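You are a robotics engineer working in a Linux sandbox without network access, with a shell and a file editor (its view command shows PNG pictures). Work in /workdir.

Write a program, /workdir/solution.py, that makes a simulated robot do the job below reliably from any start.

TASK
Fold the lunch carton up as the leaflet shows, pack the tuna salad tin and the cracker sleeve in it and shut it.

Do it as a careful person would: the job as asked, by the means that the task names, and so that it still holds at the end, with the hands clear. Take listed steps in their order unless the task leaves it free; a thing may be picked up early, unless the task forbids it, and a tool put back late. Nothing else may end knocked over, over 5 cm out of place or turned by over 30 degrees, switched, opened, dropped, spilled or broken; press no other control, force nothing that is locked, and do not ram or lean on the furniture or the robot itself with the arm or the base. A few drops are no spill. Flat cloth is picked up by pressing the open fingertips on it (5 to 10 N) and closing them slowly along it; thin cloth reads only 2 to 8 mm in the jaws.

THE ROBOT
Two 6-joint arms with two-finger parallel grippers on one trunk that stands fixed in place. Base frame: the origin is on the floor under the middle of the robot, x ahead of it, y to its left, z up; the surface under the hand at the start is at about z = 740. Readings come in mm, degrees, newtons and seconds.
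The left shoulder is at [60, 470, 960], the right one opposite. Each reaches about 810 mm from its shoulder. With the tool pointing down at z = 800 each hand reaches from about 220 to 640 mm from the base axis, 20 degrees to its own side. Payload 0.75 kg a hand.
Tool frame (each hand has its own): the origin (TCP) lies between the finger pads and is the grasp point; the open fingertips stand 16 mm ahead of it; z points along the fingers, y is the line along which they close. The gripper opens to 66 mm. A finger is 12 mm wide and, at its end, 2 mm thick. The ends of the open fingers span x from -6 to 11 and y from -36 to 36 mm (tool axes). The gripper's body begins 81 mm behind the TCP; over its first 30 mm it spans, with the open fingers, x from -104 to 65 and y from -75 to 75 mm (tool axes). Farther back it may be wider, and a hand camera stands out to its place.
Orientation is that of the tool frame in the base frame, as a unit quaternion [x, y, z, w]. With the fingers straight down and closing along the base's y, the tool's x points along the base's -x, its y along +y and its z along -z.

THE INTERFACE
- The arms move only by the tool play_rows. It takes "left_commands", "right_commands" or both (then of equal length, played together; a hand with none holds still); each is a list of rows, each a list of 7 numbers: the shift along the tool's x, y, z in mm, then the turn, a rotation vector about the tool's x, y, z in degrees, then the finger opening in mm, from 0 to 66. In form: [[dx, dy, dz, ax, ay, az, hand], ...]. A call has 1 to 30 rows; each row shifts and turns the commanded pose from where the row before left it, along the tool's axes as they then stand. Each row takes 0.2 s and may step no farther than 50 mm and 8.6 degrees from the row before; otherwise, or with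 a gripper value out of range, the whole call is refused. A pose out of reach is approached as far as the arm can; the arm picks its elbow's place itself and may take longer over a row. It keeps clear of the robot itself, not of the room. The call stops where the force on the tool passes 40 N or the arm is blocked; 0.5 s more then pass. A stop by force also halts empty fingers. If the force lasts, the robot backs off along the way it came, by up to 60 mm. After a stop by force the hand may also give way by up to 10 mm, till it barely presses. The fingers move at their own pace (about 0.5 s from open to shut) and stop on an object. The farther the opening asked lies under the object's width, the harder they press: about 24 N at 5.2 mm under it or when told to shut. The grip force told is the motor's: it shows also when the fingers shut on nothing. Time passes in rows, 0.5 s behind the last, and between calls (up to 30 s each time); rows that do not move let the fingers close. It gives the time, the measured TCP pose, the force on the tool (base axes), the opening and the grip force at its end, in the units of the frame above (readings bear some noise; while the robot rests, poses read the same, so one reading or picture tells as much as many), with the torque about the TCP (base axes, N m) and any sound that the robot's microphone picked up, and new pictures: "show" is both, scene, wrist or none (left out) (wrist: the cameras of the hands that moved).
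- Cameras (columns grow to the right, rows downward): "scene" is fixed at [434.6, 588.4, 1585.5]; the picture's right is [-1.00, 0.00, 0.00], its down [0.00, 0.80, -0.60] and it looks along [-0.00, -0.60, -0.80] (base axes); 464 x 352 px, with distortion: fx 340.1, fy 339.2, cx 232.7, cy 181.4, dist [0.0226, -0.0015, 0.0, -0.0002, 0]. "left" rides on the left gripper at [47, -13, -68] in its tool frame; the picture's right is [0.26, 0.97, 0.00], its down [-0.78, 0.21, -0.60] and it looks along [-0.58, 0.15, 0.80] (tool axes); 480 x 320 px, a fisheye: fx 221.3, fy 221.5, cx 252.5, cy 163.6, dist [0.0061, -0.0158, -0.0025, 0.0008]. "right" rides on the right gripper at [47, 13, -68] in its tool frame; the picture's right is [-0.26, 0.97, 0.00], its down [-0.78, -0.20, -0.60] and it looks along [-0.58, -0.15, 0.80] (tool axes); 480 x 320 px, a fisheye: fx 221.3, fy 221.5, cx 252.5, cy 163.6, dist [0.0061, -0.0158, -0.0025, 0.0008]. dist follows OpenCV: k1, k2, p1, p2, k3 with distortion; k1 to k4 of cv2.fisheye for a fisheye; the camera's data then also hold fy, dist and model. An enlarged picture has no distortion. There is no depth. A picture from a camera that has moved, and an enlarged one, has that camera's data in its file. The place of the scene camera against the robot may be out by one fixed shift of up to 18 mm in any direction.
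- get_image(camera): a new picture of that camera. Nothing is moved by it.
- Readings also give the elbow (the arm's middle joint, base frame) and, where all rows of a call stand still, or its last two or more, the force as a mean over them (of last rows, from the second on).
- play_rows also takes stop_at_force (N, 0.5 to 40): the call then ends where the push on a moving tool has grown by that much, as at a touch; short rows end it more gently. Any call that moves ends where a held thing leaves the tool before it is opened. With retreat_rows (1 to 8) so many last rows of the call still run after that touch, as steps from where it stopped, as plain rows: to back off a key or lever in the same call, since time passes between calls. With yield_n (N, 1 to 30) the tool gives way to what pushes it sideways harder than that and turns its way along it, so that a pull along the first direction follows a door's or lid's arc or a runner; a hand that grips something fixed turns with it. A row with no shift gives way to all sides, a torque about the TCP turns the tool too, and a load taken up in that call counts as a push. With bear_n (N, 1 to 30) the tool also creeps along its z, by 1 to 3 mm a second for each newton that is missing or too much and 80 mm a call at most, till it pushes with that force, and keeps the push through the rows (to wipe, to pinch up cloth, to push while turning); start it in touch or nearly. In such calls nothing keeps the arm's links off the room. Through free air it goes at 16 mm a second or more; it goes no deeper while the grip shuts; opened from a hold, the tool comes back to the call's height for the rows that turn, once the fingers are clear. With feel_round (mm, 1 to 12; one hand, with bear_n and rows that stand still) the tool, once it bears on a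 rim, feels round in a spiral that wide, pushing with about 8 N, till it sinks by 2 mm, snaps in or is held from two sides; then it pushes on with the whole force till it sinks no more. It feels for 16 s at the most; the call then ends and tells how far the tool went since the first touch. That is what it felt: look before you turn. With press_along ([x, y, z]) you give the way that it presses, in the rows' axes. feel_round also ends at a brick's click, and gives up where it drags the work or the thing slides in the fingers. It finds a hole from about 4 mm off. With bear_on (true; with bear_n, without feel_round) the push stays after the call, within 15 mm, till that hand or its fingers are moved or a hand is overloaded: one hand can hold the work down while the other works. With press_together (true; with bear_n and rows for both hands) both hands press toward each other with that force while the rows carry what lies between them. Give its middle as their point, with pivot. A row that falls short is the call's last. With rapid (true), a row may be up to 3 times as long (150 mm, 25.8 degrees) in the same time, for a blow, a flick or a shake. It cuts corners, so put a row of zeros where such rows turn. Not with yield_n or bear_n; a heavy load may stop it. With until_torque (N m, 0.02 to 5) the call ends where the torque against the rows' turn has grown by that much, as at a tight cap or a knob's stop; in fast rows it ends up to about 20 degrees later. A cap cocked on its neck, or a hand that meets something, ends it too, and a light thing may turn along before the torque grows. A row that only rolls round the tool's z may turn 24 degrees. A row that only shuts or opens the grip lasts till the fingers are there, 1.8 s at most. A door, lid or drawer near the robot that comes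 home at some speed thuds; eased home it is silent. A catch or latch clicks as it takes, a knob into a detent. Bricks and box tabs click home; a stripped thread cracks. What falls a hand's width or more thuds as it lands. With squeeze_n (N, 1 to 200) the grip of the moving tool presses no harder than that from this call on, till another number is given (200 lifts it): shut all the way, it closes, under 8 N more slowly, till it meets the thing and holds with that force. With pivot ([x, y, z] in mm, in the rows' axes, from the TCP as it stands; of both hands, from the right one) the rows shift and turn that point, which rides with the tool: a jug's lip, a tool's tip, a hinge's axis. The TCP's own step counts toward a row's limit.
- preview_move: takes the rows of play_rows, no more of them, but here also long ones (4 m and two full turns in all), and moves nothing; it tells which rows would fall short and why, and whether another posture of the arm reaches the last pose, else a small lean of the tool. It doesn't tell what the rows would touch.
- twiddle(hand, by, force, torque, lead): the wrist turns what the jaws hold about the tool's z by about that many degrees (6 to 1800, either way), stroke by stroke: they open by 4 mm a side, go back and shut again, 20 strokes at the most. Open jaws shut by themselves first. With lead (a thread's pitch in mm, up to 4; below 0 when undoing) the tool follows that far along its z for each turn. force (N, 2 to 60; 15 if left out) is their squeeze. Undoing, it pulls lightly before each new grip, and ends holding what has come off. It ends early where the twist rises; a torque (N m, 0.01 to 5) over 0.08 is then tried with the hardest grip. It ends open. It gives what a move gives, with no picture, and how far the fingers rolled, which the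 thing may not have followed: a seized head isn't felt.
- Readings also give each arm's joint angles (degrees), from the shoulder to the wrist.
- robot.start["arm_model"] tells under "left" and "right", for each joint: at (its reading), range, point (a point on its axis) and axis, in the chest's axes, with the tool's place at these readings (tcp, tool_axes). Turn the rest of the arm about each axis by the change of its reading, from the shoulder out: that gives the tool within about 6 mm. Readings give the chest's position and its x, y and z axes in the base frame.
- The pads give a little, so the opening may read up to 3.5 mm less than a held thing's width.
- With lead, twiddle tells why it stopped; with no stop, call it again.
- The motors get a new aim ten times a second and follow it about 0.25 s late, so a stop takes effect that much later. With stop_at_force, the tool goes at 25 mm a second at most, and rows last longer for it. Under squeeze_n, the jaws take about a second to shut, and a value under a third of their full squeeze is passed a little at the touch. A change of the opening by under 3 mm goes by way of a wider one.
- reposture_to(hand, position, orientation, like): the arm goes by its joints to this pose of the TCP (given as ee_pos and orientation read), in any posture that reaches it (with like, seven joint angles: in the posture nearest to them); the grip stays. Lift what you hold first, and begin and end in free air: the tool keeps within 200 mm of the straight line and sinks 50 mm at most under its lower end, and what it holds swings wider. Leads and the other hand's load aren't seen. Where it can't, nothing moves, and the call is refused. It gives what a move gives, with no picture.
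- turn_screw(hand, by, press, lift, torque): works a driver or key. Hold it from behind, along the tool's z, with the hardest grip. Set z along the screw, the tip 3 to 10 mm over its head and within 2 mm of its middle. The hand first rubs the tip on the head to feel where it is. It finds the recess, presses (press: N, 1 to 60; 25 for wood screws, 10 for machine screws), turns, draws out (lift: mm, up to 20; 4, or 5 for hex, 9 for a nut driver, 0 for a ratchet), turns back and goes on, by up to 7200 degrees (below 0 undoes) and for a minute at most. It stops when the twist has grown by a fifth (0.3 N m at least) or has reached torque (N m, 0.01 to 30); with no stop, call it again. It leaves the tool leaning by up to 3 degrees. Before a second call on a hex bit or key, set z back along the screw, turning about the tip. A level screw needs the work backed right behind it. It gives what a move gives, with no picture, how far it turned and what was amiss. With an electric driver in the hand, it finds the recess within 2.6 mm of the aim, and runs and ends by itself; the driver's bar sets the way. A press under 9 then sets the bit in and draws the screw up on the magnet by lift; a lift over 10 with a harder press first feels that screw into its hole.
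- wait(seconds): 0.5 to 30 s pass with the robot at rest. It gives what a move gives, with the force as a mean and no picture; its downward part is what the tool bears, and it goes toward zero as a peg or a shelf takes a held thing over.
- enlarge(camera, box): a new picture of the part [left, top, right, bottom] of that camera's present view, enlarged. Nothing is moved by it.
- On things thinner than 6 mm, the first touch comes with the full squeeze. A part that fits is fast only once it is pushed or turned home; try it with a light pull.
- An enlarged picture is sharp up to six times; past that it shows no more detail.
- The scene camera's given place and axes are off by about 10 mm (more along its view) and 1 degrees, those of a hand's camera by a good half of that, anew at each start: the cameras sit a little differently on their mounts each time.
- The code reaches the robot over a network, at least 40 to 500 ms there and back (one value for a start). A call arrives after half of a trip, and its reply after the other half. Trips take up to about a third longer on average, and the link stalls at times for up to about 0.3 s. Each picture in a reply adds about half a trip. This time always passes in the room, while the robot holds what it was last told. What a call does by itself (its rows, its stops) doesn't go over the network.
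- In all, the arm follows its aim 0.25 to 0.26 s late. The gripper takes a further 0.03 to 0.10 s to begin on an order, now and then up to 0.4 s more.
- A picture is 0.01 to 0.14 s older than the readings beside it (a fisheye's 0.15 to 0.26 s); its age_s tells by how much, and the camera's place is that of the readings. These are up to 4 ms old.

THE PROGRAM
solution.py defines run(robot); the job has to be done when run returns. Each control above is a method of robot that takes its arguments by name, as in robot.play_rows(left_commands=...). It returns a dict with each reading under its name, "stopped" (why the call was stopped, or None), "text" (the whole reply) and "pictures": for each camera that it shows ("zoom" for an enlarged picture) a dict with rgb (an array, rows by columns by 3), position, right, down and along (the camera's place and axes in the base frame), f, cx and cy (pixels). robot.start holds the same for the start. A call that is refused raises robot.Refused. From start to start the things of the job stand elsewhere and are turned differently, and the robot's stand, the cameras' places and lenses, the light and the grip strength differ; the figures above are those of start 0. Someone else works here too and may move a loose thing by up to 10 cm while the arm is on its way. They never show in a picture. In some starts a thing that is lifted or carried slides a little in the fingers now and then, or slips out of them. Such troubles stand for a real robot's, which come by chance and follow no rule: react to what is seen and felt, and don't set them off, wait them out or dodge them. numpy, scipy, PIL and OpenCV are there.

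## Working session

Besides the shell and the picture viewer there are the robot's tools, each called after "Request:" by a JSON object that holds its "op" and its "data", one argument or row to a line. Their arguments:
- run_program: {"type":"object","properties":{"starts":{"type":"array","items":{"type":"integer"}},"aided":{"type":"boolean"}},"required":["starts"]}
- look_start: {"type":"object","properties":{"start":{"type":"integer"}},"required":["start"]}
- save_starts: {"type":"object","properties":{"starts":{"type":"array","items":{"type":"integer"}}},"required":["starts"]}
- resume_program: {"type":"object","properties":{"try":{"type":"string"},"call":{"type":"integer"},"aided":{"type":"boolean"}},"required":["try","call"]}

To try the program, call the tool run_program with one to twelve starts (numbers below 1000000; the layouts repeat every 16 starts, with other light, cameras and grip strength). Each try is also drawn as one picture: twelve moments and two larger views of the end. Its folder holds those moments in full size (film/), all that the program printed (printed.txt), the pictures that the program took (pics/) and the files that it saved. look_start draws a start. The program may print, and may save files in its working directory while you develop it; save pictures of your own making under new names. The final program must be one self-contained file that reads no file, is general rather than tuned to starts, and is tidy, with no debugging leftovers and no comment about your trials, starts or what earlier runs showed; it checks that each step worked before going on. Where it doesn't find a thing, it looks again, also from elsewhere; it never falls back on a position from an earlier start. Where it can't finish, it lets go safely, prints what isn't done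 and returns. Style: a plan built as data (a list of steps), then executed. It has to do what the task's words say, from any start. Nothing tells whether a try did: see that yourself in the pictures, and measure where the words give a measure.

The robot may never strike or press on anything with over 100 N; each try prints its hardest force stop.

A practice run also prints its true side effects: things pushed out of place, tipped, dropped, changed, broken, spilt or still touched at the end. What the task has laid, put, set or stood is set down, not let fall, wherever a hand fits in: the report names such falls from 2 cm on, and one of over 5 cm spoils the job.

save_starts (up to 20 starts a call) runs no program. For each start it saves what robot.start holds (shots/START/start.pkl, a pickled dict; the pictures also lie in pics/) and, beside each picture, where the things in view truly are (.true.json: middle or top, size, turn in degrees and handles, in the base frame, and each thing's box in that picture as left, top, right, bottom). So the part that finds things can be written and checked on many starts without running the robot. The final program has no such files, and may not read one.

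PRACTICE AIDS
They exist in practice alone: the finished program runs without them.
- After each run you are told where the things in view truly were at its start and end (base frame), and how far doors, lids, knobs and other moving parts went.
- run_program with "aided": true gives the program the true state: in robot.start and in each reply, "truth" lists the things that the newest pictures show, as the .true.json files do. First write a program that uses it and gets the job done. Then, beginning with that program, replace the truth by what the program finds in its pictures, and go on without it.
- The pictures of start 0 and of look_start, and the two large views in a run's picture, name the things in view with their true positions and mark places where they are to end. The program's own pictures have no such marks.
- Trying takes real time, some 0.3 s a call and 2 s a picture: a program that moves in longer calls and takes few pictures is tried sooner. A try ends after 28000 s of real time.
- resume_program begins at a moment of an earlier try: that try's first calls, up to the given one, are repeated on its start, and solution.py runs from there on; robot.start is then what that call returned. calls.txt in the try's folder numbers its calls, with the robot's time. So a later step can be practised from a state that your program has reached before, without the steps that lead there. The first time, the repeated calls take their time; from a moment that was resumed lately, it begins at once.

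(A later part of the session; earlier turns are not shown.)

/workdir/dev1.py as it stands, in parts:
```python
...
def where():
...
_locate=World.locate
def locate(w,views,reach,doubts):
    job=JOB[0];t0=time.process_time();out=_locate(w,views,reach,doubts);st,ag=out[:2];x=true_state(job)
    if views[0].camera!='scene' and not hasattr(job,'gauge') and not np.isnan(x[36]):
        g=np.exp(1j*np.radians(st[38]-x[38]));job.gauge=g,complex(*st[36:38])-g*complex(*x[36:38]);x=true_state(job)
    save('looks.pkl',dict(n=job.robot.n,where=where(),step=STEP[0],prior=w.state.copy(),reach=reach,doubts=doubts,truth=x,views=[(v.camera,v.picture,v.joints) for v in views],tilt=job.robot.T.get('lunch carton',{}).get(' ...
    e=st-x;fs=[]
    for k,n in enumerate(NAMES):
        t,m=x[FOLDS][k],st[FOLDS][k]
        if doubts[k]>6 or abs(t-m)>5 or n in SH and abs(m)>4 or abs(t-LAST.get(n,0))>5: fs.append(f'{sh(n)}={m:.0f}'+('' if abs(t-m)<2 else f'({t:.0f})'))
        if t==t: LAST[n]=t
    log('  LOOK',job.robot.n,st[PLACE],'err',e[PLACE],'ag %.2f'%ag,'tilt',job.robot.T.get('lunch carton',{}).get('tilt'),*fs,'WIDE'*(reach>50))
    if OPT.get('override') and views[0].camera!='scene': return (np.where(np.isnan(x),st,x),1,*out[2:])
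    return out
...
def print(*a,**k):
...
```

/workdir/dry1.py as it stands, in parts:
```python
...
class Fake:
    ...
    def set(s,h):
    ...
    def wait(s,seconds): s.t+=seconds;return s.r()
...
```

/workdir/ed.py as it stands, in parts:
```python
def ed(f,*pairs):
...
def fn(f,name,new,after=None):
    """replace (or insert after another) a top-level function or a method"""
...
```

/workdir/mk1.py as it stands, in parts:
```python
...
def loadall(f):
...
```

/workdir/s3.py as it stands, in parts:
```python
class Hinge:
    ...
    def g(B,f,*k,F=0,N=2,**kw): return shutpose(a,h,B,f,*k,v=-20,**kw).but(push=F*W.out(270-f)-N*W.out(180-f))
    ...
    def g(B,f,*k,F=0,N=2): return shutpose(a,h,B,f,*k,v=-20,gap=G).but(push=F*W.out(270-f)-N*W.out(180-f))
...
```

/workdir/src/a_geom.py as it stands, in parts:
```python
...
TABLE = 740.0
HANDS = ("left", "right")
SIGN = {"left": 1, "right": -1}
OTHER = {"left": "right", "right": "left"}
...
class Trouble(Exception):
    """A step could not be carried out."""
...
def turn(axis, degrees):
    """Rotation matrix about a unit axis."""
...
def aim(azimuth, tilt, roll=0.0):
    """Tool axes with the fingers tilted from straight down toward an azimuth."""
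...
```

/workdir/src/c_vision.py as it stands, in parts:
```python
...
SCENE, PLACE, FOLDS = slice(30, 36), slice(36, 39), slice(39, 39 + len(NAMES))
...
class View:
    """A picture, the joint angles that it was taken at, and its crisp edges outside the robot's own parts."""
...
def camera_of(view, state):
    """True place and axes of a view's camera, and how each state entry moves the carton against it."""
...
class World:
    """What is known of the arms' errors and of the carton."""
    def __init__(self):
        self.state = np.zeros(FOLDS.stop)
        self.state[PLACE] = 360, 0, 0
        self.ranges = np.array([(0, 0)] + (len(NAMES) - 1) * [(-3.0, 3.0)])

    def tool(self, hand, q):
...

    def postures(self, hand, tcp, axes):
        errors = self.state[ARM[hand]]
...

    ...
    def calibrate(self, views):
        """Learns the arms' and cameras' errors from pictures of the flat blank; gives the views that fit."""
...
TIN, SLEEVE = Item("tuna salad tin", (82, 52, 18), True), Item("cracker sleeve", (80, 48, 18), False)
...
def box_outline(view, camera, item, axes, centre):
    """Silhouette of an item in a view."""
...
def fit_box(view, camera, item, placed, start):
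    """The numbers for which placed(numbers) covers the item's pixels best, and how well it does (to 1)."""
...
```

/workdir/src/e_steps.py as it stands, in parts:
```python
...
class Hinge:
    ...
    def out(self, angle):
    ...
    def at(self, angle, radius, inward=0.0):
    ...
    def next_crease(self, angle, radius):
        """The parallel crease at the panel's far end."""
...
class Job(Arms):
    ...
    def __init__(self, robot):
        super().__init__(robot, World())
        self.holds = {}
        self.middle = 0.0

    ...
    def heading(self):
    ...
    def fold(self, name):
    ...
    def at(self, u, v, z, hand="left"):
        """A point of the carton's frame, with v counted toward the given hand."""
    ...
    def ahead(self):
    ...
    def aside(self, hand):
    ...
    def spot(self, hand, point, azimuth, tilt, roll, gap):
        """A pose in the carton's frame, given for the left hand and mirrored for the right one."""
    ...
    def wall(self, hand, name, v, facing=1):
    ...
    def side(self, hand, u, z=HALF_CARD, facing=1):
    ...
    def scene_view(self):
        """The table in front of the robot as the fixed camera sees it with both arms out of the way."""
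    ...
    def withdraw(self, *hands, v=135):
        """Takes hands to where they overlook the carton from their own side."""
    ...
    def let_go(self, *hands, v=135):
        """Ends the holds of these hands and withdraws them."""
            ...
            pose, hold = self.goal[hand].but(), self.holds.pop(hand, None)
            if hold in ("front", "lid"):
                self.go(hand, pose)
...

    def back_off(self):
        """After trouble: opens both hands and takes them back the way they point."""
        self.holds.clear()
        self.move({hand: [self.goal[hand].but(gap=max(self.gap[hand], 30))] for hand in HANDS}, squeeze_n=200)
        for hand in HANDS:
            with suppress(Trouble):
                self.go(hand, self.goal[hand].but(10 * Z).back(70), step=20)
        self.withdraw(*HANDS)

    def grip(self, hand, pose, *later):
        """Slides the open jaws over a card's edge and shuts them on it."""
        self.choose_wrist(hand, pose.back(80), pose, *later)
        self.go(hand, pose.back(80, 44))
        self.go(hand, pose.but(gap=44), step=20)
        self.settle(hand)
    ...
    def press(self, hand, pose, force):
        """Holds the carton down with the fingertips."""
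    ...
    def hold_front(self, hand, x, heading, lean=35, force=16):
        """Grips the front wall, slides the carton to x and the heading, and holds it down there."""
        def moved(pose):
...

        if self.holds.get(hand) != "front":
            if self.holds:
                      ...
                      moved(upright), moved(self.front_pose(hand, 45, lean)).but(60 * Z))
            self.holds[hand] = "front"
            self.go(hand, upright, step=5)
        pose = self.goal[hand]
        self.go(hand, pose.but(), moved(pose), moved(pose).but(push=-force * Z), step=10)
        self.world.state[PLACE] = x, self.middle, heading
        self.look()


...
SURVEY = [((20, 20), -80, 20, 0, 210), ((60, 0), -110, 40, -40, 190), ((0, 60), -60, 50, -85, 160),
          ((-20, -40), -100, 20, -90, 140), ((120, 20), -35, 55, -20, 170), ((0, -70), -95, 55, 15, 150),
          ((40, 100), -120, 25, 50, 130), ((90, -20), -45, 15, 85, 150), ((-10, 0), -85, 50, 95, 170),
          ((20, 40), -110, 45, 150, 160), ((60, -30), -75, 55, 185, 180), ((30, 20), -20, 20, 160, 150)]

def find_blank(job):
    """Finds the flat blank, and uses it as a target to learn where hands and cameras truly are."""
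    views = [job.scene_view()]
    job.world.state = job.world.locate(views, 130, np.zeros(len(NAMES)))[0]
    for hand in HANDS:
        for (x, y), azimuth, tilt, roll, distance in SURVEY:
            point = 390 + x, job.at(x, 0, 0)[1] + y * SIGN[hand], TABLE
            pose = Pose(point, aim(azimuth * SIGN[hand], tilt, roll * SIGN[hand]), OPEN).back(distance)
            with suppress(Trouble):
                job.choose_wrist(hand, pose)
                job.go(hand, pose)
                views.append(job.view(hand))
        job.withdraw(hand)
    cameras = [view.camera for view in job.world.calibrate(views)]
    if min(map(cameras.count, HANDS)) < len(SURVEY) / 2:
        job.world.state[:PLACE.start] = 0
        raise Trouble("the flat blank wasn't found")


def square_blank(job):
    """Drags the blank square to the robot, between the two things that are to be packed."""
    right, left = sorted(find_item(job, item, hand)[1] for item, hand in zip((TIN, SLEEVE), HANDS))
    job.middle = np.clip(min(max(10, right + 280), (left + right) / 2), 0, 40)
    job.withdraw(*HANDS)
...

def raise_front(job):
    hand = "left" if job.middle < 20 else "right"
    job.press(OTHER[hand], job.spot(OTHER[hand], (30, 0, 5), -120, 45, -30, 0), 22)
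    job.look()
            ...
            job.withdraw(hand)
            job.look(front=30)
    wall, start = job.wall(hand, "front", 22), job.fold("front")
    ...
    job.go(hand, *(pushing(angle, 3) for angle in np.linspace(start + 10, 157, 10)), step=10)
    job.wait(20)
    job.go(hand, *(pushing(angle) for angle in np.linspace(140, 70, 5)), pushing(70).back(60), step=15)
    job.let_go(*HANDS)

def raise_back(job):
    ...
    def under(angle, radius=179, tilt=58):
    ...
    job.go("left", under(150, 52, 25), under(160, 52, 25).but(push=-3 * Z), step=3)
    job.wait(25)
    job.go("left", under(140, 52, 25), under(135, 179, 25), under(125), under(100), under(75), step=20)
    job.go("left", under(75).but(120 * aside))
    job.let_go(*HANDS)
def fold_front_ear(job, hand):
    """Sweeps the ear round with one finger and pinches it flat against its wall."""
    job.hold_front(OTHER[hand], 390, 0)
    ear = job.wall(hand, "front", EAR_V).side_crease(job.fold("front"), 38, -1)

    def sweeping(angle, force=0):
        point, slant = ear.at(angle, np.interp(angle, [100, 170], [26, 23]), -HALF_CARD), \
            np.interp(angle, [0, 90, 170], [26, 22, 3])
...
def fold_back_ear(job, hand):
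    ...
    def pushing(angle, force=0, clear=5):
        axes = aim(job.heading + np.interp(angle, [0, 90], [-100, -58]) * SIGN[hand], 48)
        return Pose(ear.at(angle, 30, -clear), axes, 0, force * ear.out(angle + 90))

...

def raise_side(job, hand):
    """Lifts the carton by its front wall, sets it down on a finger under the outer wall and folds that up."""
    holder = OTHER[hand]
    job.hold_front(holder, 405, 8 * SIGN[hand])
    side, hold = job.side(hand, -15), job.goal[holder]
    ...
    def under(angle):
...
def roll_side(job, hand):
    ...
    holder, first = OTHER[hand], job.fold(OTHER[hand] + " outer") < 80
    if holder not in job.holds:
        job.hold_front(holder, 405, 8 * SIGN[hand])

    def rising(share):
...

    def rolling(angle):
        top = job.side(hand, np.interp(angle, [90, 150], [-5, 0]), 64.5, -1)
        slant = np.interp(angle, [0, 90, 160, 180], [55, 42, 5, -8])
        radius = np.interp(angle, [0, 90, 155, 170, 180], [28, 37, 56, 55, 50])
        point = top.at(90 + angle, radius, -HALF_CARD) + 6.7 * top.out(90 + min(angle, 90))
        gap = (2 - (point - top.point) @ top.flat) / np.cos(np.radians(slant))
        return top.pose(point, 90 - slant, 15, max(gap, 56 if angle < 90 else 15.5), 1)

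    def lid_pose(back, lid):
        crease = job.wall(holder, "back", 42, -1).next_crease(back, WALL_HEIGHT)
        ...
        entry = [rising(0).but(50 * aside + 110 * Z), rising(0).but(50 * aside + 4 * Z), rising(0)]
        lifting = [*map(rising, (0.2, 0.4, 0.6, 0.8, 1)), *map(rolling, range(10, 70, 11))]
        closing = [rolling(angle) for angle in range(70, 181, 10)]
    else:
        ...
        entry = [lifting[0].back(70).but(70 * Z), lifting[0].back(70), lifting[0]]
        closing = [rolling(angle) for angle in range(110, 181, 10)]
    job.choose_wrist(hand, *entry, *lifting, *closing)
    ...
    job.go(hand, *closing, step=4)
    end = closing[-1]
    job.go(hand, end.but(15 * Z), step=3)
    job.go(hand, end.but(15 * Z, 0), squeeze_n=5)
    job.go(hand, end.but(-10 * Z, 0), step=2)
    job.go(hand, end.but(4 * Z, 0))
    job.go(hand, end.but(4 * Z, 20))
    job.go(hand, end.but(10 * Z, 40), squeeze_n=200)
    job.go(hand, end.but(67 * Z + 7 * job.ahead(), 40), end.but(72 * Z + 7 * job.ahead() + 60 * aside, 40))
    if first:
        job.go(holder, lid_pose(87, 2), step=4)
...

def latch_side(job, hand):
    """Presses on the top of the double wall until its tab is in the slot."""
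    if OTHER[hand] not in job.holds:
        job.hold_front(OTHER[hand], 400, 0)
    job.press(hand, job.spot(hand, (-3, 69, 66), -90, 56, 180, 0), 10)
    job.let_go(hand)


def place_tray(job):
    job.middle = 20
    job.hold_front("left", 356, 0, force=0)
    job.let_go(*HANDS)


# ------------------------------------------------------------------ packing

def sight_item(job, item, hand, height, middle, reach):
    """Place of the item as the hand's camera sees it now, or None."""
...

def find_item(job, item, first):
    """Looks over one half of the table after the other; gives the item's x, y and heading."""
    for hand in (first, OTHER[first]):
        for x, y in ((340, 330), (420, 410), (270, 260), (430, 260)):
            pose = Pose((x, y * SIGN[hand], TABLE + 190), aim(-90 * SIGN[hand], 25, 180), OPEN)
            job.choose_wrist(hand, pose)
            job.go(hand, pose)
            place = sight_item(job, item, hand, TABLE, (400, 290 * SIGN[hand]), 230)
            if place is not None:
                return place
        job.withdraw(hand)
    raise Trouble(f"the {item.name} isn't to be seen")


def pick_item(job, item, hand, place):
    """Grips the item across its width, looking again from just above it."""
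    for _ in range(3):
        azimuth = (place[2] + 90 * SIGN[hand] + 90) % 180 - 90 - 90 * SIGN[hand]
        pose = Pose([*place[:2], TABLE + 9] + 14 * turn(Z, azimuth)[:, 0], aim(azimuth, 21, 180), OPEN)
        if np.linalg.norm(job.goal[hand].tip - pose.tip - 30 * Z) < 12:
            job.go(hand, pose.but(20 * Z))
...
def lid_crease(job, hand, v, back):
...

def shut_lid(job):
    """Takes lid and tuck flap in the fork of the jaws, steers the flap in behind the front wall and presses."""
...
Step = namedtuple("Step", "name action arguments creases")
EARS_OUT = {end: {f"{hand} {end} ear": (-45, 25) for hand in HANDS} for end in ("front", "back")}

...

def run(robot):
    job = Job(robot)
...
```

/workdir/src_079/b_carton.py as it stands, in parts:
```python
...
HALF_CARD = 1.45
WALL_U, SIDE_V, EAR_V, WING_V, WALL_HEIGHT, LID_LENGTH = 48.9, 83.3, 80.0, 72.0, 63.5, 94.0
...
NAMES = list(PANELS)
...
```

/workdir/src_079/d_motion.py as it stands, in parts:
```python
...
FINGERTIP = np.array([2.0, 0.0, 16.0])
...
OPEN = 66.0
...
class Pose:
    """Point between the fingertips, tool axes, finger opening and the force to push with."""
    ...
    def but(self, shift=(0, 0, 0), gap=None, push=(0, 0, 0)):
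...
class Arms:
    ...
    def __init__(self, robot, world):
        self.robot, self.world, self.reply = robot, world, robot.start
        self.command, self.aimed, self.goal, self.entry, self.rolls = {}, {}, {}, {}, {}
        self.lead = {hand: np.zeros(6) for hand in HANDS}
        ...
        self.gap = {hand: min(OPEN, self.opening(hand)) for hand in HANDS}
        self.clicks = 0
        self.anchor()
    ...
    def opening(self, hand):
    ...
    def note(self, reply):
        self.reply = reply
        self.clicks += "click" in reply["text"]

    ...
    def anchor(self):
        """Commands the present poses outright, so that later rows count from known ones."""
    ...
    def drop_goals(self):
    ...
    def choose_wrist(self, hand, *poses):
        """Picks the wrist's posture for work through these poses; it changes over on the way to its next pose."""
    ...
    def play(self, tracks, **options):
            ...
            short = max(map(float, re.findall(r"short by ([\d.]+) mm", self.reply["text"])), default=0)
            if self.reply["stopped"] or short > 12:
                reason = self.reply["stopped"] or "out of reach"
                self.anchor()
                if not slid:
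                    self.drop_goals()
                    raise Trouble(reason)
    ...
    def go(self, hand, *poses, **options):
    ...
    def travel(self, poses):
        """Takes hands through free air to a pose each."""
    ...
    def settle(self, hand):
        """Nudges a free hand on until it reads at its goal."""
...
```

```bash
cd /workdir; for r in runs/07[4-9]*; do echo $r $(grep -E "heard" $r/log.txt | sed -E "s/ +TEXT [0-9]+ //; s/\[.*heard/ /" | cut -c1-40); done; python3 - <<'E'
from ev import *
np.set_printoptions(precision=1,suppress=True)
ims=[]
for f in sorted(glob.glob('runs/07[6-9]*/views.pkl')):
    for v in mk1.loadall(f):
        if v['where'].startswith('pack_item'):
            it=TIN if 'tin' in v['step'] else SLEEVE;t=v['T'][it.name];w=World();w.state=v['state'];V=View(*v['view']);tcp,ax=w.tool(V.camera,V.joints);g=v['gauge'];o=complex(*t['centre'][:2])*g[0]+g[1]
            cam=camera_of(V,w.state);tip=tcp+ax@FINGERTIP
            def placed(n): return ax@turn(Y,n[2]),tip+ax@[n[0],0,n[1]]
            r=[fit_box(V,cam,it,placed,np.array(s,float)) for s in([-13,-5,-21],[-20,0,-30],[-5,-5,-10])]
            print(f[5:15],V.camera,(np.array([o.real,o.imag,t['centre'][2]])-tip)@ax,t['tilt'],v['gap'],*[x for a,b in r for x in(a,round(b,2))])
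            im=V.picture['rgb'].copy();cv2.polylines(im,[box_outline(V,cam,it,*placed(r[0][0])).astype(np.int32)],True,(0,255,0));ims.append(im[:,60:420])
cv2.imwrite('v/m.png',np.hstack(ims[-4:])[...,::-1])
E
```

```text
runs/074_start0
runs/075_start0 press:5 : click']
runs/076_start0 press:5 : click']
runs/077_start0
runs/078_start0
runs/078_start3
runs/078_start4
runs/078_start9
runs/079_start3
runs/079_start4 roll_side:46 : click'] roll_side:46 : click']
runs/079_start9 press:5 : click'] roll_side:46 : click']
076_start0 left [-13.2   0.6  -5.8] 15 51.4 [-12.8  -4.9 -15.4] 0.7 [-11.7  -5.1 -22.4] 0.67 [-13.   -5.  -14.2] 0.7
076_start0 right [-12.9   0.5  -6.1] 0 47.0 [-13.1  -4.3 -19.2] 0.5 [-13.6  -2.  -25.8] 0.5 [-12.9  -4.6 -19.1] 0.5
079_start4 left [-13.   -1.2 -10. ] 14 51.4 [-13.7  -8.6 -19.9] 0.67 [-13.8  -8.5 -20. ] 0.67 [-12.7  -8.6 -21.6] 0.65
079_start4 right [-14.1  -0.2  -5. ] 0 47.0 [-13.5  -4.9 -17.5] 0.48 [-13.9  -3.6 -22.3] 0.48 [-13.5  -4.9 -17.8] 0.48
079_start9 left [-14.8  -0.8  -3.4] 14 51.2 [-14.1  -4.4 -22.8] 0.69 [-13.5  -4.8 -21.2] 0.68 [-13.6  -4.9 -22. ] 0.68
079_start9 right [-13.   -0.2  -7.5] 0 46.9 [-12.7  -5.4 -18.5] 0.49 [-13.4  -3.3 -22.6] 0.49 [-12.6  -5.4 -18.4] 0.49
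```

View /workdir/v/m.png

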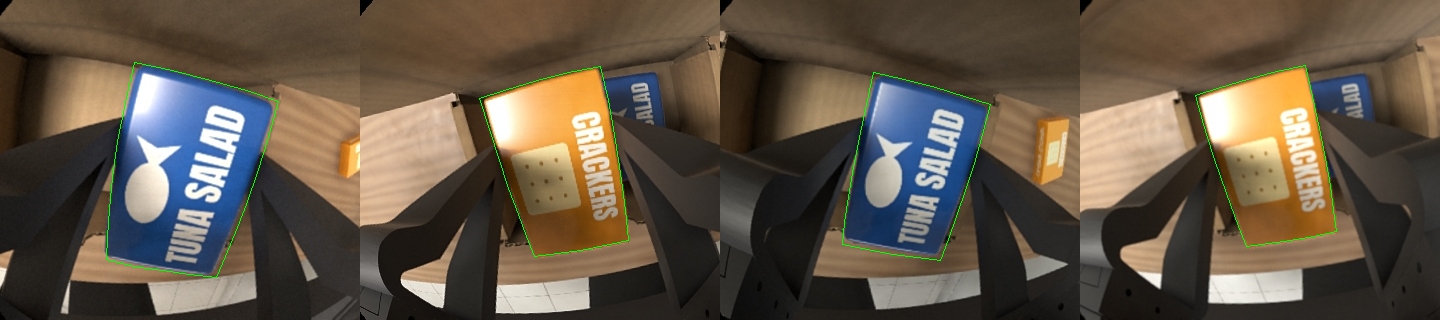

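```bash
cd /workdir && for r in 078_start0 079_start4 079_start3; do grep -A7 "STEP fold the left front" runs/$r/log.txt | cut -c1-120 | sed '/STEP fold the left back/,$d'; grep "fold_front_ear" runs/$r/moves.txt | grep " l " | grep -E ":1[3-5] "; done
```

```text
STEP fold the left front ear in 174 373.1
  LOOK 186 [388.3  12.4   2.6] err [0.1 0.3 0.2] ag 0.70 tilt 0 F=88 B=84 
   TEXT 187 fold_front_ear:13 ['left hand out of reach, approached as far as the arm can: row 8 (row 8']
PRINT Trying to fold the left front ear in: out of reach
  LOOK 197 [388.   10.9   2. ] err [ 0.5 -0.9 -0.3] ag 0.66 tilt 0 F=85(nan) B=84(nan) lfe=90(-11) 
  LOOK 209 [388.1  12.5   1.8] err [-0.1  0.1  0.2] ag 0.63 tilt 0 F=86 B=83 
   TEXT 211 fold_front_ear:14 ['stopped in row 14 (left hand): the held thing left the tool; the comma']
  LOOK 222 [391.1   8.   -0.5] err [-0.1  0.2  0.1] ag 0.62 tilt 0 F=90(87) B=82 lfe=102 
210 fold_front_ear:13 l at [-66.2 100.2  37.7] miss [-0.3 -0.8 -1. ] F [-1.4  2.8  3.7] g 0.0 
214 fold_front_ear:14 l at [-43.6  62.6  37. ] miss [ 6.4  5.5 -2.4] F [-2.3  4.1  1.8] g 5.2 
215 fold_front_ear:15 l at [-43.6  62.5  37. ] miss [ 6.4  5.4 -2.4] F [-1.3  5.3  2.8] g 4.0 
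STEP fold the left front ear in 177 384.5
  LOOK 189 [386.5   6.    3. ] err [ 0.3  0.8 -0.1] ag 0.67 tilt 0 F=88 B=84 
  LOOK 199 [401.8  -8.9  -6.5] err [2.4 0.3 0.9] ag 0.63 tilt 0 F=86 B=84 lfe=-1(2) 
PRINT Trying to fold the left front ear in: the left front ear crease stands at 2 degrees
  LOOK 207 [399.7  -9.1  -7.3] err [ 0.4 -0.1  0. ] ag 0.65 tilt 0 F=83(nan) B=83(nan) lfe=-12(2) 
  LOOK 219 [395.4   1.8  -2.5] err [ 0.1  0.6 -0.1] ag 0.56 tilt 0 F=87 B=82 
  LOOK 229 [397.9   0.3  -3.9] err [-0.4  0.3 -0. ] ag 0.56 tilt 0 F=89 B=82 lfe=97 
190 fold_front_ear:13 l at [-67.3 100.   38.7] miss [-1.5 -1.  -0.2] F [-1.1  3.1  4. ] g 0.0 
191 fold_front_ear:14 l at [-44.2  61.8  38. ] miss [ 5.6  4.8 -1.5] F [-4.3  3.   3.4] g 4.4 
192 fold_front_ear:15 l at [-49.3  58.4  37.6] miss [ 0.5  1.4 -1.8] F [-2.4  2.4  5.1] g 0.0 
220 fold_front_ear:13 l at [-69.3 101.9  37.6] miss [-3.6  0.9 -1.2] F [-2.1  3.1  4. ] g 0.0 
221 fold_front_ear:14 l at [-43.5  61.   37.1] miss [ 6.2  4.  -2.4] F [-1.5  2.   2.5] g 5.5 
222 fold_front_ear:15 l at [-43.4  60.9  37.2] miss [ 6.3  3.9 -2.2] F [-0.9  3.2  2.8] g 4.4 
STEP fold the left front ear in 173 355.6
  LOOK 185 [388.7  40.3   2.1] err [ 0.8  0.6 -0.1] ag 0.68 tilt 0 F=88 B=84 
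  LOOK 195 [391.4  37.2  -0.1] err [0.6 0.4 0.1] ag 0.60 tilt 0 F=92(88) B=83 lfe=96 
186 fold_front_ear:13 l at [-64.2 102.3  38.1] miss [ 1.   1.3 -1. ] F [-1.3  3.1  3.4] g 0.0 
187 fold_front_ear:14 l at [-42.8  61.6  38.6] miss [ 6.4  4.5 -0.9] F [-1.8  4.5  5.2] g 4.9 
188 fold_front_ear:15 l at [-42.9  61.4  38.6] miss [ 6.3  4.3 -0.9] F [0.2 4.4 1.9] g 4.2 
```

```bash
cd /workdir && python3 - <<'E'
from ed import *
fn('c','agreement_','''
    def assume(self, ranges):
        """Takes creases to stand in these ranges."""
        for name, limits in ranges.items():
            self.ranges[NAMES.index(name)], self.state[FOLDS][NAMES.index(name)] = limits, np.mean(limits)
''',after='postures')
ed('c','self.ranges = np.array([(0, 0)] + (len(NAMES) - 1) * [(-3.0, 3.0)])','self.ranges = np.zeros((len(NAMES), 2))')
ed('d','self.clicks = 0','self.clicked = False','self.clicks += "click"','self.clicked |= "click"',
'self.command, self.aimed, self.goal, self.entry, self.rolls = {}, {}, {}, {}, {}','self.command, self.aimed, self.goal, self.entry, self.rolls, self.holds = {}, {}, {}, {}, {}, {}',
'''            if self.reply["stopped"] or short > 12:
                reason = self.reply["stopped"] or "out of reach"
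                self.anchor()
                if not slid:
''','''            lost = [hold for hand, hold in self.holds.items() if hold != "press" and self.opening(hand) < 0.8]
            if self.reply["stopped"] or short > 12 or lost:
                reason = f"the {lost[0]} slipped out of the fingers" if lost else self.reply["stopped"] or "out of reach"
                self.anchor()
                if lost or not slid:
''')
s=open('src/e_steps.py').read().replace('self.holds.get(hand) != "front"','self.holds.get(hand) != "front wall"').replace('holds[hand] = "front"','holds[hand] = "front wall"').replace('in ("front", "lid")','in ("front wall", "lid")');open('src/e_steps.py','w').write(s)
ed('e','        self.holds = {}\n','        self.way_down = {}\n')
fn('e','look','''
    def look(self, expected=None, hands=HANDS):
        """Measures the carton through the hands' cameras, given the ranges hoped for of creases just worked on."""
        views = [self.view(hand) for hand in hands]
        for reach, enough in ((14, 0.55), (110, 0.4)):
            state, ranges, agreement = self.world.locate(views, reach, expected or {})
            if agreement > enough:
                self.world.state, self.world.ranges = state, ranges
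                return
        raise Trouble("the carton isn't to be seen where it should be")
''')
fn('e','back_off','''
    def back_off(self):
        """After trouble: sets down what is carried, opens the hands and takes them back the way they point."""
        holds, self.holds = self.holds, {}
        for hand in sorted(HANDS, key=holds.__contains__):
            with suppress(Trouble):
                if holds.get(hand) not in (None, "press", "lid") and self.opening(hand) > 1:
                    over, down = self.way_down[hand]
                    self.go(hand, self.goal[hand].but((over.tip - self.goal[hand].tip) * Z), over, down, step=15)
            with suppress(Trouble):
                self.go(hand, self.goal[hand].but(gap=max(self.opening(hand) + 8, 30)), squeeze_n=200)
                self.go(hand, self.goal[hand].but(10 * Z).back(70), step=20)
        self.withdraw(*HANDS)
''')
ed('e','''        pose = self.goal[hand]
        self.go(hand, pose.but(), moved(pose), moved(pose).but(push=-force * Z), step=10)
''','''        pose = moved(self.goal[hand])
        self.way_down[hand] = pose, pose
        self.go(hand, self.goal[hand].but(), pose, pose.but(push=-force * Z), step=10)
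''','''            self.holds[hand] = "front wall"
            self.go(hand, upright, step=5)
''','''            self.go(hand, upright, step=5)
            self.holds[hand] = "front wall"
''')
fn('e','find_blank','''
def find_blank(job):
    """Finds the flat blank, and uses it as a target to learn where hands and cameras truly are."""
    job.world = World()
    job.drop_goals()
    views = [job.scene_view()]
    job.world.state = job.world.locate(views, 130, {})[0]
    for hand in HANDS:
        for (x, y), azimuth, tilt, roll, distance in SURVEY:
            point = 390 + x, job.at(x, 0, 0)[1] + y * SIGN[hand], TABLE
            pose = Pose(point, aim(azimuth * SIGN[hand], tilt, roll * SIGN[hand]), OPEN).back(distance)
            with suppress(Trouble):
                job.travel({hand: pose})
                views.append(job.view(hand))
        job.withdraw(hand, v=260)
    job.withdraw(*HANDS)
    last = [job.view(hand) for hand in HANDS]
    fitting = job.world.calibrate(views + last)
    cameras = [view.camera for view in fitting]
    if min(map(cameras.count, HANDS)) < len(SURVEY) * 2 / 3 or not set(last) <= set(fitting):
        raise Trouble("the pictures of the flat blank don't agree")
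    job.world.assume({name: (-3, 3) for name in NAMES[1:]})
''')
ed('e','''    hand = "left" if job.middle < 20 else "right"
''','','def raise_front(job):','def raise_front(job, hand):\n    """Scoops the wall off the table while the other hand holds the blank down, and pushes it over."""','job.look(front=30)','job.look({"front": (16, 45)})',
'''    job.wait(20)
''','''    job.wait(20)
    job.world.assume({f"{side} front ear": (-16, -6) for side in HANDS})
''','''    job.wait(25)
    job.go("left", under(140''','''    job.wait(25)
    job.world.assume({f"{side} back ear": (-16, -6) for side in HANDS})
    job.go("left", under(140''',
'''    job.hold_front(OTHER[hand], 390, 0)
    ear = job.wall(hand, "front"''','''    job.hold_front(OTHER[hand], 390, 0, force=22)
    ear = job.wall(hand, "front"''','np.interp(angle, [100, 170], [26, 23])','np.interp(angle, [20, 100, 170], [32, 26, 23])',
'        job.hold_front(OTHER[hand], 390, 0)\n','        job.hold_front(OTHER[hand], 390, 0, force=22)\n','ear.at(angle, 30, -clear)','ear.at(angle, 32, -clear)')
ed('e','''    def rolling(angle):
        top = job.side(hand, np.interp(angle, [90, 150], [-5, 0]), 64.5, -1)
        slant = np.interp(angle, [0, 90, 160, 180], [55, 42, 5, -8])
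        radius = np.interp(angle, [0, 90, 155, 170, 180], [28, 37, 56, 55, 50])
        point = top.at(90 + angle, radius, -HALF_CARD) + 6.7 * top.out(90 + min(angle, 90))
        gap = (2 - (point - top.point) @ top.flat) / np.cos(np.radians(slant))
        return top.pose(point, 90 - slant, 15, max(gap, 56 if angle < 90 else 15.5), 1)

''','','''    if holder not in job.holds:
        job.hold_front(holder, 405, 8 * SIGN[hand])
''','''    if job.fold(hand + " outer") < 22:
        raise_side(job, hand)
    if holder not in job.holds:
        job.hold_front(holder, 405, 8 * SIGN[hand])
''','*map(rolling, range(10, 70, 11))]','*(rolling(job, hand, angle) for angle in range(10, 70, 11))]','[rolling(angle) for angle in range(70','[rolling(job, hand, angle) for angle in range(70','[rolling(angle) for angle in range(110','[rolling(job, hand, angle) for angle in range(110',
'''    end = closing[-1]
    job.go(hand, end.but(15 * Z), step=3)
    job.go(hand, end.but(15 * Z, 0), squeeze_n=5)
    job.go(hand, end.but(-10 * Z, 0), step=2)
    job.go(hand, end.but(4 * Z, 0))
    job.go(hand, end.but(4 * Z, 20))
    job.go(hand, end.but(10 * Z, 40), squeeze_n=200)
    job.go(hand, end.but(67 * Z + 7 * job.ahead(), 40), end.but(72 * Z + 7 * job.ahead() + 60 * aside, 40))
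''','''    pinch_down(job, hand)
''','''    holder = OTHER[hand]
    job.hold_front(holder, 405''','''    holder, job.clicked = OTHER[hand], False
    job.hold_front(holder, 405''')
fn('e','rolling','''
def rolling(job, hand, angle):
    """The jaws astride the upright outer wall, with the inner wall turned over by this angle."""
    top = job.side(hand, np.interp(angle, [90, 150], [-5, 0]), 64.5, -1)
    slant = np.interp(angle, [0, 90, 160, 180], [55, 42, 5, -8])
    radius = np.interp(angle, [0, 90, 155, 170, 180], [28, 37, 56, 55, 50])
    point = top.at(90 + angle, radius, -HALF_CARD) + 6.7 * top.out(90 + min(angle, 90))
    gap = (2 - (point - top.point) @ top.flat) / np.cos(np.radians(slant))
    return top.pose(point, 90 - slant, 15, max(gap, 56 if angle < 90 else 15.5), 1)


def pinch_down(job, hand):
    """From astride the double wall: pinches it lightly, slides down it and leaves."""
    end = rolling(job, hand, 180)
    job.go(hand, end.but(15 * Z), step=3)
    job.go(hand, end.but(15 * Z, 0), squeeze_n=5)
    job.go(hand, end.but(-10 * Z, 0), step=2)
    job.go(hand, end.but(4 * Z, 0))
    job.go(hand, end.but(4 * Z, 20))
    job.go(hand, end.but(10 * Z, 40), squeeze_n=200)
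    over = end.but(67 * Z + 7 * job.ahead(), 40)
    job.go(hand, over, over.but(5 * Z + 60 * job.aside(hand)))
''',after='raise_side')
fn('e','latch_side','''
def latch_side(job, hand):
    """Presses on the top of the double wall, and pinches it again, until its tab has clicked into the slot."""
    if OTHER[hand] not in job.holds:
        job.hold_front(OTHER[hand], 400, 0)
    job.press(hand, job.spot(hand, (-3, 69, 66), -90, 56, 180, 0), 10)
    job.let_go(hand)
    if not job.clicked:
        end = rolling(job, hand, 180)
        job.choose_wrist(hand, end.but(90 * Z), end)
        job.go(hand, end.but(90 * Z, 40))
        job.go(hand, end.but(15 * Z, 40), step=10)
        pinch_down(job, hand)
    if not job.clicked:
        raise Trouble("no click was heard")
    job.world.assume({f"{hand} {name}": (88, 92) for name in ("front ear", "back ear", "outer", "top", "inner")})
''')
fn('e','find_item','''
def find_item(job, item, first):
    """Looks over one half of the table after the other; gives the item's x, y and heading."""
    for hand in (first, OTHER[first]):
        for x, y in ((340, 330), (420, 410), (270, 260), (430, 260)):
            job.travel({hand: Pose((x, y * SIGN[hand], TABLE + 190), aim(-90 * SIGN[hand], 25, 180), OPEN)})
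            place = sight_item(job, item, hand, TABLE, (400, 290 * SIGN[hand]), 230)
            if place is not None:
                return place
        job.withdraw(hand)
    raise Trouble(f"the {item.name} isn't to be seen")


def in_tray(job, item, hand):
    """Looks into the tray from above; tells whether the item lies in it."""
    job.withdraw(OTHER[hand], v=260)
    job.travel({hand: Pose(job.at(-25, 0, 125), aim(job.heading, 21, 180), OPEN)})
    place = sight_item(job, item, hand, TABLE + 2 * HALF_CARD, job.at(0, 0, 0), 50)
    return place is not None and np.linalg.norm(place[:2] - job.at(0, 0, 0)[:2]) < 60
''')
fn('e','pack_item','''
def carrying(job, item, hand, middle, lean):
    """The pose that puts the item's middle at a point, going by how the camera sees it lie in the fingers."""
    view, now = job.view(hand), job.pose(hand)
    (x, z, tilt), _ = fit_box(view, camera_of(view, job.world.state), item,
                              lambda n: (now.axes @ turn(Y, -n[2]), now.tip + now.axes @ [n[0], 0, n[1]]),
                              np.array([-13.0, -5, 21]))
    tilt = np.clip(tilt - np.clip(tilt - 21, -5, 5), 10, 35)
    axes = turn(job.ahead(), lean) @ aim(job.heading, tilt, 180)
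    return Pose(middle - axes @ [np.clip(x, -30, 5), 0, np.clip(z, -6, 10)], axes, 0)


def pack_item(job, item, first, v, lean, height):
    """Lays the item in the tray, clear of the side walls where the lid's wings will go."""
    if item in job.picked and in_tray(job, item, first):
        return
    place = find_item(job, item, first)
    hand = "left" if place[1] > job.at(0, 0, 0)[1] else "right"
    job.withdraw(OTHER[hand])
    pick_item(job, item, hand, place)
    job.go(hand, job.goal[hand].but(40 * Z))
    over = Pose(job.at(-5, v, height + 85), aim(job.heading, 21, 180), 0)
    job.choose_wrist(hand, over.but(200 * job.aside(hand)), over)
    job.go(hand, over.but(200 * job.aside(hand)))
    job.look(hands=[OTHER[hand]])
    job.withdraw(OTHER[hand], v=260)
    job.go(hand, Pose(job.at(-5, v, height + 85), over.axes, 0))
    down = carrying(job, item, hand, job.at(1, v, height), lean)
    job.go(hand, down.but(65 * Z))
    job.settle(hand)
    job.go(hand, down.but(12 * Z), step=15)
    job.settle(hand)
    job.go(hand, down, step=4)
    del job.holds[hand]
    job.go(hand, down.but(gap=item.size[1] + 4))
    job.go(hand, down.back(110, item.size[1] + 4), step=15)
    if not in_tray(job, item, hand):
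        raise Trouble(f"the {item.name} isn't to be seen in the tray")
''')
ed('e','        self.way_down = {}\n','        self.way_down, self.picked = {}, set()\n','''< 5:
                return
''','''< 5:
                job.holds[hand], job.way_down[hand] = item.name, (pose.but(100 * Z, 0), pose.but(gap=0))
                job.picked.add(item)
                return
''')
fn('e','shut_lid','''
def tuck_crease(job, ajar, back=91):
    return lid_crease(job, "left", -20, back).next_crease(180 - ajar - back, LID_LENGTH)


def pressing(job, ajar, gap, force):
    """The rear fingertip on the lid, the front one clear above the front wall."""
    tuck = tuck_crease(job, ajar)
    return tuck.pose(tuck.at(0, -42, -HALF_CARD), 2 * ajar - 96, 25, gap, -1,
                     force * tuck.square + min(force, 1) * tuck.flat)


def tuck_in(job):
    """Takes lid and tuck flap in the fork of the jaws and steers the flap in behind the front wall."""
    job.press("right", job.spot("right", (-20, 79.5, 66), -90, 44, -90, 0), 20)
    job.look()
    back = job.fold("back")

    def forking(ajar, tucked, slant, force, back=91, seat=2):
        tuck = tuck_crease(job, ajar, back)
        return tuck.pose(tuck.at(tucked, 42, -HALF_CARD), ajar - 90 + slant, 25, 46, 1,
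                         force * tuck.square - seat * tuck.flat)

    ajar = 180 - back - job.fold("lid")
    slant = 0.6 * (68 - ajar)
    start = forking(ajar, job.fold("tuck") - 10, slant, 0, back, 0)
    swing = [forking(a, np.interp(a, [55, 85], [115, 104]), 0.7 * (67 - a), np.interp(a, [55, 75], [1, 2]))
             for a in range(82, 27, -6) if a < ajar]
    job.choose_wrist("left", start.but(25 * Z), *swing[::3])
    job.go("left", start.but(25 * Z + 90 * job.aside("left")), start.but(20 * Z), start)
    job.go("left", *(forking(ajar, tucked, slant, 0, back) for tucked in (70, 85, 100)), step=4)
    job.go("left", *swing, pressing(job, 24, 46, 1), pressing(job, 18, 52, 1.5), pressing(job, 12, 58, 2), step=3)
    job.let_go("right", v=240)


def shut_lid(job):
    """Tucks the flap in, unless it is in, and keeps the lid pressed down until its crease has set."""
    job.let_go(*job.holds)
    job.look()
    ajar = 180 - job.fold("back") - job.fold("lid")
    if ajar > 30:
        tuck_in(job)
    else:
        job.withdraw("right", v=240)
        job.travel({"left": pressing(job, ajar, 64, 0).but(40 * Z)})
        job.go("left", pressing(job, ajar, 64, 0), step=8)
    job.go("left", pressing(job, 6, 64, 2), pressing(job, 0, 64, 3), step=2)
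    job.wait(30)
    job.go("left", pressing(job, 0, 64, 0).but(70 * Z), step=5)
''')
s=open('src/e_steps.py').read();a=s.index('EARS_OUT =');b=s.index('def run(')
s=s[:a]+'''SIDES = ("right", "left")

PLAN = [
    Step("find the blank", find_blank, (), None),
    Step("square the blank", square_blank, (), None),
    Step("raise the front wall", raise_front, ("right",), {"front": (80, 95)}),
    Step("raise the back wall", raise_back, (), {"back": (69, 96)}),
    *(step for hand in HANDS for step in (
        Step(f"fold the {hand} front ear in", fold_front_ear, (hand,), {f"{hand} front ear": (65, 120)}),
        Step(f"fold the {hand} back ear in", fold_back_ear, (hand,), {f"{hand} back ear": (48, 100)}))),
    *(step for hand in SIDES for step in (
        Step(f"raise the {hand} side wall", raise_side, (hand,), {f"{hand} outer": (18, 62)}),
        Step(f"roll the {hand} inner wall in", roll_side, (hand,),
             {f"{hand} outer": (80, 100), f"{hand} top": (50, 110), f"{hand} inner": (60, 135)}),
        Step(f"latch the {hand} tab", latch_side, (hand,), {}))),
    Step("place the tray", place_tray, (), {}),
    Step("pack the tuna salad tin", pack_item, (TIN, "left", -30, -15, 18), {}),
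    Step("pack the cracker sleeve", pack_item, (SLEEVE, "right", 26, 0, 25), {}),
    *(Step(f"fold the {hand} lid wing", fold_wing, (hand,), {f"{hand} wing": (87, 104)}) for hand in SIDES),
    Step("fold the tuck flap", fold_tuck, (), {"tuck": (33, 70)}),
    Step("shut the lid", shut_lid, (), {"lid": (85, 98), "tuck": (60, 118)}),
]


def carry_out(job, step):
    """Does a step and checks the carton afterwards."""
    step.action(job, *step.arguments)
    if step.creases is not None:
        job.withdraw(*(hand for hand in HANDS if hand not in job.holds))
        job.look(step.creases)
        for name, (low, high) in step.creases.items():
            if not low <= job.fold(name) <= high:
                raise Trouble(f"the {name} crease stands at {job.fold(name):.0f} degrees")


def attempt(job, step):
    """Tries a step a few times, backing off and looking again after trouble; tells whether it got done."""
    for count in range(4):
        try:
            if count and step.creases is not None:
                job.withdraw(*HANDS, v=100 + 35 * count)
                job.look(step.creases)
            carry_out(job, step)
            return True
        except (Trouble, job.robot.Refused) as trouble:
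            print(f"Trying to {step.name}: {trouble}")
            with suppress(Trouble, job.robot.Refused):
                job.back_off()
    return False


'''+s[b:];s=s.replace('job.hold_front("left", 356','job.hold_front("right", 356');open('src/e_steps.py','w').write(s)
ed('dev1.py','def locate(w,views,reach,doubts):','def locate(w,views,reach,exp):',"out=_locate(w,views,reach,doubts);st,ag=out[:2]","out=_locate(w,views,reach,exp);st,_,ag=out;doubts=45*np.isin(NAMES,list(exp))","reach=reach,doubts=doubts,","reach=reach,doubts=doubts,exp=exp,ranges=w.ranges.copy(),est=st,","return (np.where(np.isnan(x),st,x),1,*out[2:])","return (np.where(np.isnan(x),st,x),out[1],1)")
E
cat dry1.py sm.sh
```

```text
"""dry1.py x,y,yaw,middle"""
import sys,mk1
exec(compile(mk1.source(),'sol','exec'))
np.set_printoptions(precision=0,suppress=True,linewidth=200)
G={};exec(open('geo.py').read().replace("src/d_motion.py","d_motion_old.py"),G);worst={};c0=eval(sys.argv[1])
def where():
    f=sys._getframe(2)
    while f.f_code.co_name in ('play','move','mv','go','settle','braced','play_rows','audit','set'): f=f.f_back
    return f'{STEP} {f.f_code.co_name}:{f.f_lineno-f.f_code.co_firstlineno}'
def audit(s,hs):
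    if 'w' in sys.argv: return
    PP={}
    for h in HANDS:
        t,R=forward(h,job.aimed[h] if h in job.holds else s.q[h])[:2];PP[h]=G['parts'](h,Pose(t+R@FINGERTIP,R,s.g[h]))
    o=[('table',h,n,P[:,2].min()-740,22) for h in hs for n,P in PP[h].items() if n[0] not in 'tf']
    o+=[('stand',h,n,np.hypot(np.maximum(P[:,0]-150,0),np.maximum(P[:,2]-890,0)).min(),35) for h in hs for n,P in PP[h].items()]
    L,R=[np.vstack(list(PP[h].values()))[::7] for h in HANDS]
    o+=[('hands','','',G['cKDTree'](R).query(L,distance_upper_bound=30)[0].min(),20)]
    R,S=panel_frames(job.world.state[FOLDS],*carton_frame(job.world.state));w=where()
    for h in hs:
        for n,P in PP[h].items():
            if n[0] in 'tf' and not FAST[0]: continue
            for j in range(len(NAMES)):
                L=(P[::3]-S[j])@R[j];o.append(('card',h,n[0].replace('t','f')+'/'+NAMES[j],np.hypot(G['DIST'][j][blank_cells(L)],np.maximum(abs(L[:,2]-1.45)-1.45,0)).min(),5))
    for *k,v,lim in o:
        k=(w,*k)
        if v<min(lim,worst.get(k,99)): worst[k]=v
class Fake:
    class Refused(Exception): pass
    def __init__(s):
        s.q={h:np.array([-52.5*SIGN[h],19.9,77.7,0,83.6,-52*SIGN[h]]) for h in HANDS};s.c={h:forward(h,s.q[h]-sag(h,s.q[h]))[:2] for h in HANDS};s.g={h:66 for h in HANDS};s.t=0;s.start=s.r()
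    def r(s):
        d=dict(time=round(s.t),text='',stopped=None,pictures={})
        for h in HANDS:
            q=s.q[h].copy();t,R=forward(h,q)[:2];q[[0,3,5]]*=-SIGN[h]
            d.update({h+'_ee_pos':t,h+'_orientation':Rotation.from_matrix(R).as_quat(),h+'_finger_gap':max(s.g[h],50 if 'pack' in STEP else 2.4),h+'_contact_force':[0,0,0],h+'_joint angles':np.insert(q,2,0)})
        return d
    def set(s,h):
        q,a=inverse(h,*s.c[h]);q=q[np.argmin(a**2+(q[:,3]-s.q[h][3])**2/300)]
        if abs(q-s.q[h]).max()>25: print('JUMP',where(),h,q,s.q[h])
        s.q[h]=q+sag(h,q)
    def reposture_to(s,**k): return s.r()
    def wait(s,seconds): s.t+=seconds;return s.r()
    def play_rows(s,**k):
        hs=[h for h in HANDS if h+'_commands' in k];s.t+=.8
        for rs in zip(*[k[h+'_commands'] for h in hs]):
            for h,r in zip(hs,rs):
                t,R=s.c[h];s.c[h]=t+R@r[:3],R@turn(r[3:6],1);s.g[h]=r[6];s.set(h)
            s.t+=.2
            if not any(job.goal[h].push.any() for h in hs): audit(s,hs)
        for h in hs: s.q[h]=job.aimed[h]
        audit(s,hs);return s.r()
_m=Arms.move;FAST=[0]
def mv(s,paths,step=35,**k):
    FAST[0]=step>=25
    for h,ps in paths.items():
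        if np.linalg.norm(ps[-1].tip-s.goal[h].tip)<5 or h in s.holds or s.goal[h].push.any(): FAST[0]=0
    FREE[:]=s.entry
    return _m(s,paths,step,**k)
FREE=[];_p=Arms.play
def play(s,tracks,**k):
    for h,t in tracks.items():
        Q=np.array([s.aimed[h]]+[q for q,p in t]);e=max(np.linalg.norm(rotvec(forward(h,q)[1].T@p.axes)) for q,p in (t[-1:] if h in FREE else t))
        m=np.minimum(Q[1:]-JOINT_RANGE[:,0],JOINT_RANGE[:,1]-Q[1:]).min(0)-[0,0,12,5,0,5]
        if e>4 or np.ptp(Q[:,3])>(140 if h in FREE else 60) or m.min()<7: print('WRIST',where(),h[0],'err %.0f'%e,'j%d:%.0f'%(m.argmin(),m.min()),' '.join('%.0f/%.0f/%.0f'%tuple(q[3:]) for q in Q[[0,len(Q)//2,-1]]))
    return _p(s,tracks,**k)
Arms.play=play
Arms.move=mv
REST={'front':88,'back':85,'front ear':95,'back ear':69,'wing':95,'tuck':49}
def look(s,**ex):
    for n,a in ex.items():
        k=n.replace('left ','').replace('right ','');s.world.state[FOLDS][NAMES.index(n)]=REST.get(k,90 if a>70 else a) if a>35 and 'shut' not in STEP else a
        if k=='inner':
            for e in('front','back'): s.world.state[FOLDS][NAMES.index(n.replace('inner',e+' ear'))]=90
Job.look=look;Job.view=lambda s,h:namedtuple('V','camera')(h)
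def sv(s): s.travel({hand: Pose((330, 480 * SIGN[hand], 900), aim(0, 0), OPEN) for hand in HANDS});return Job.view(s,'scene')
Job.scene_view=sv;World.calibrate=lambda s,v:v
def loc(s,*a): x=s.state.copy();x[PLACE]=c0[:3];return x,1
World.locate=loc
def sight_item(job,item,hand,height,middle,reach): return np.array([*middle[:2],0]) if height>741 else np.array([433,max(342,c0[3]*2+300) if c0[3]>0 else 250,-69] if item.blue else [360,c0[3]-280,-81.])
item_in_hand=lambda *a:np.zeros(3)
STEP='';f=Fake();job=Job(f);job.world.state[PLACE]=c0[:3]
for i,step in enumerate(PLAN):
    STEP=f'{i}'+'pack'*('pack' in step.name)
    try: carry_out(job,step)
    except Trouble as e: print('TROUBLE',step.name,e);job.back_off();look(job,**{n:np.mean(v) for n,v in (step.creases or {}).items()})
print('ok',f.t)
o={}
for k,v in worst.items(): o.setdefault(k[0],[]).append(f'{k[1]} {k[2][:1]} {k[3]} {v:.0f}')
for k,v in o.items(): print('CLOSE',k,'|',', '.join(v).replace('card ',''))
for d in runs/$1*; do echo $d; grep -E "PRINT|FAILED|DONE|PEEK|REFUSED|OOR|$2" $d/log.txt | cut -c1-${3:-150}; grep -c BRANCH $d/moves.txt | grep -v '^0'; done
```

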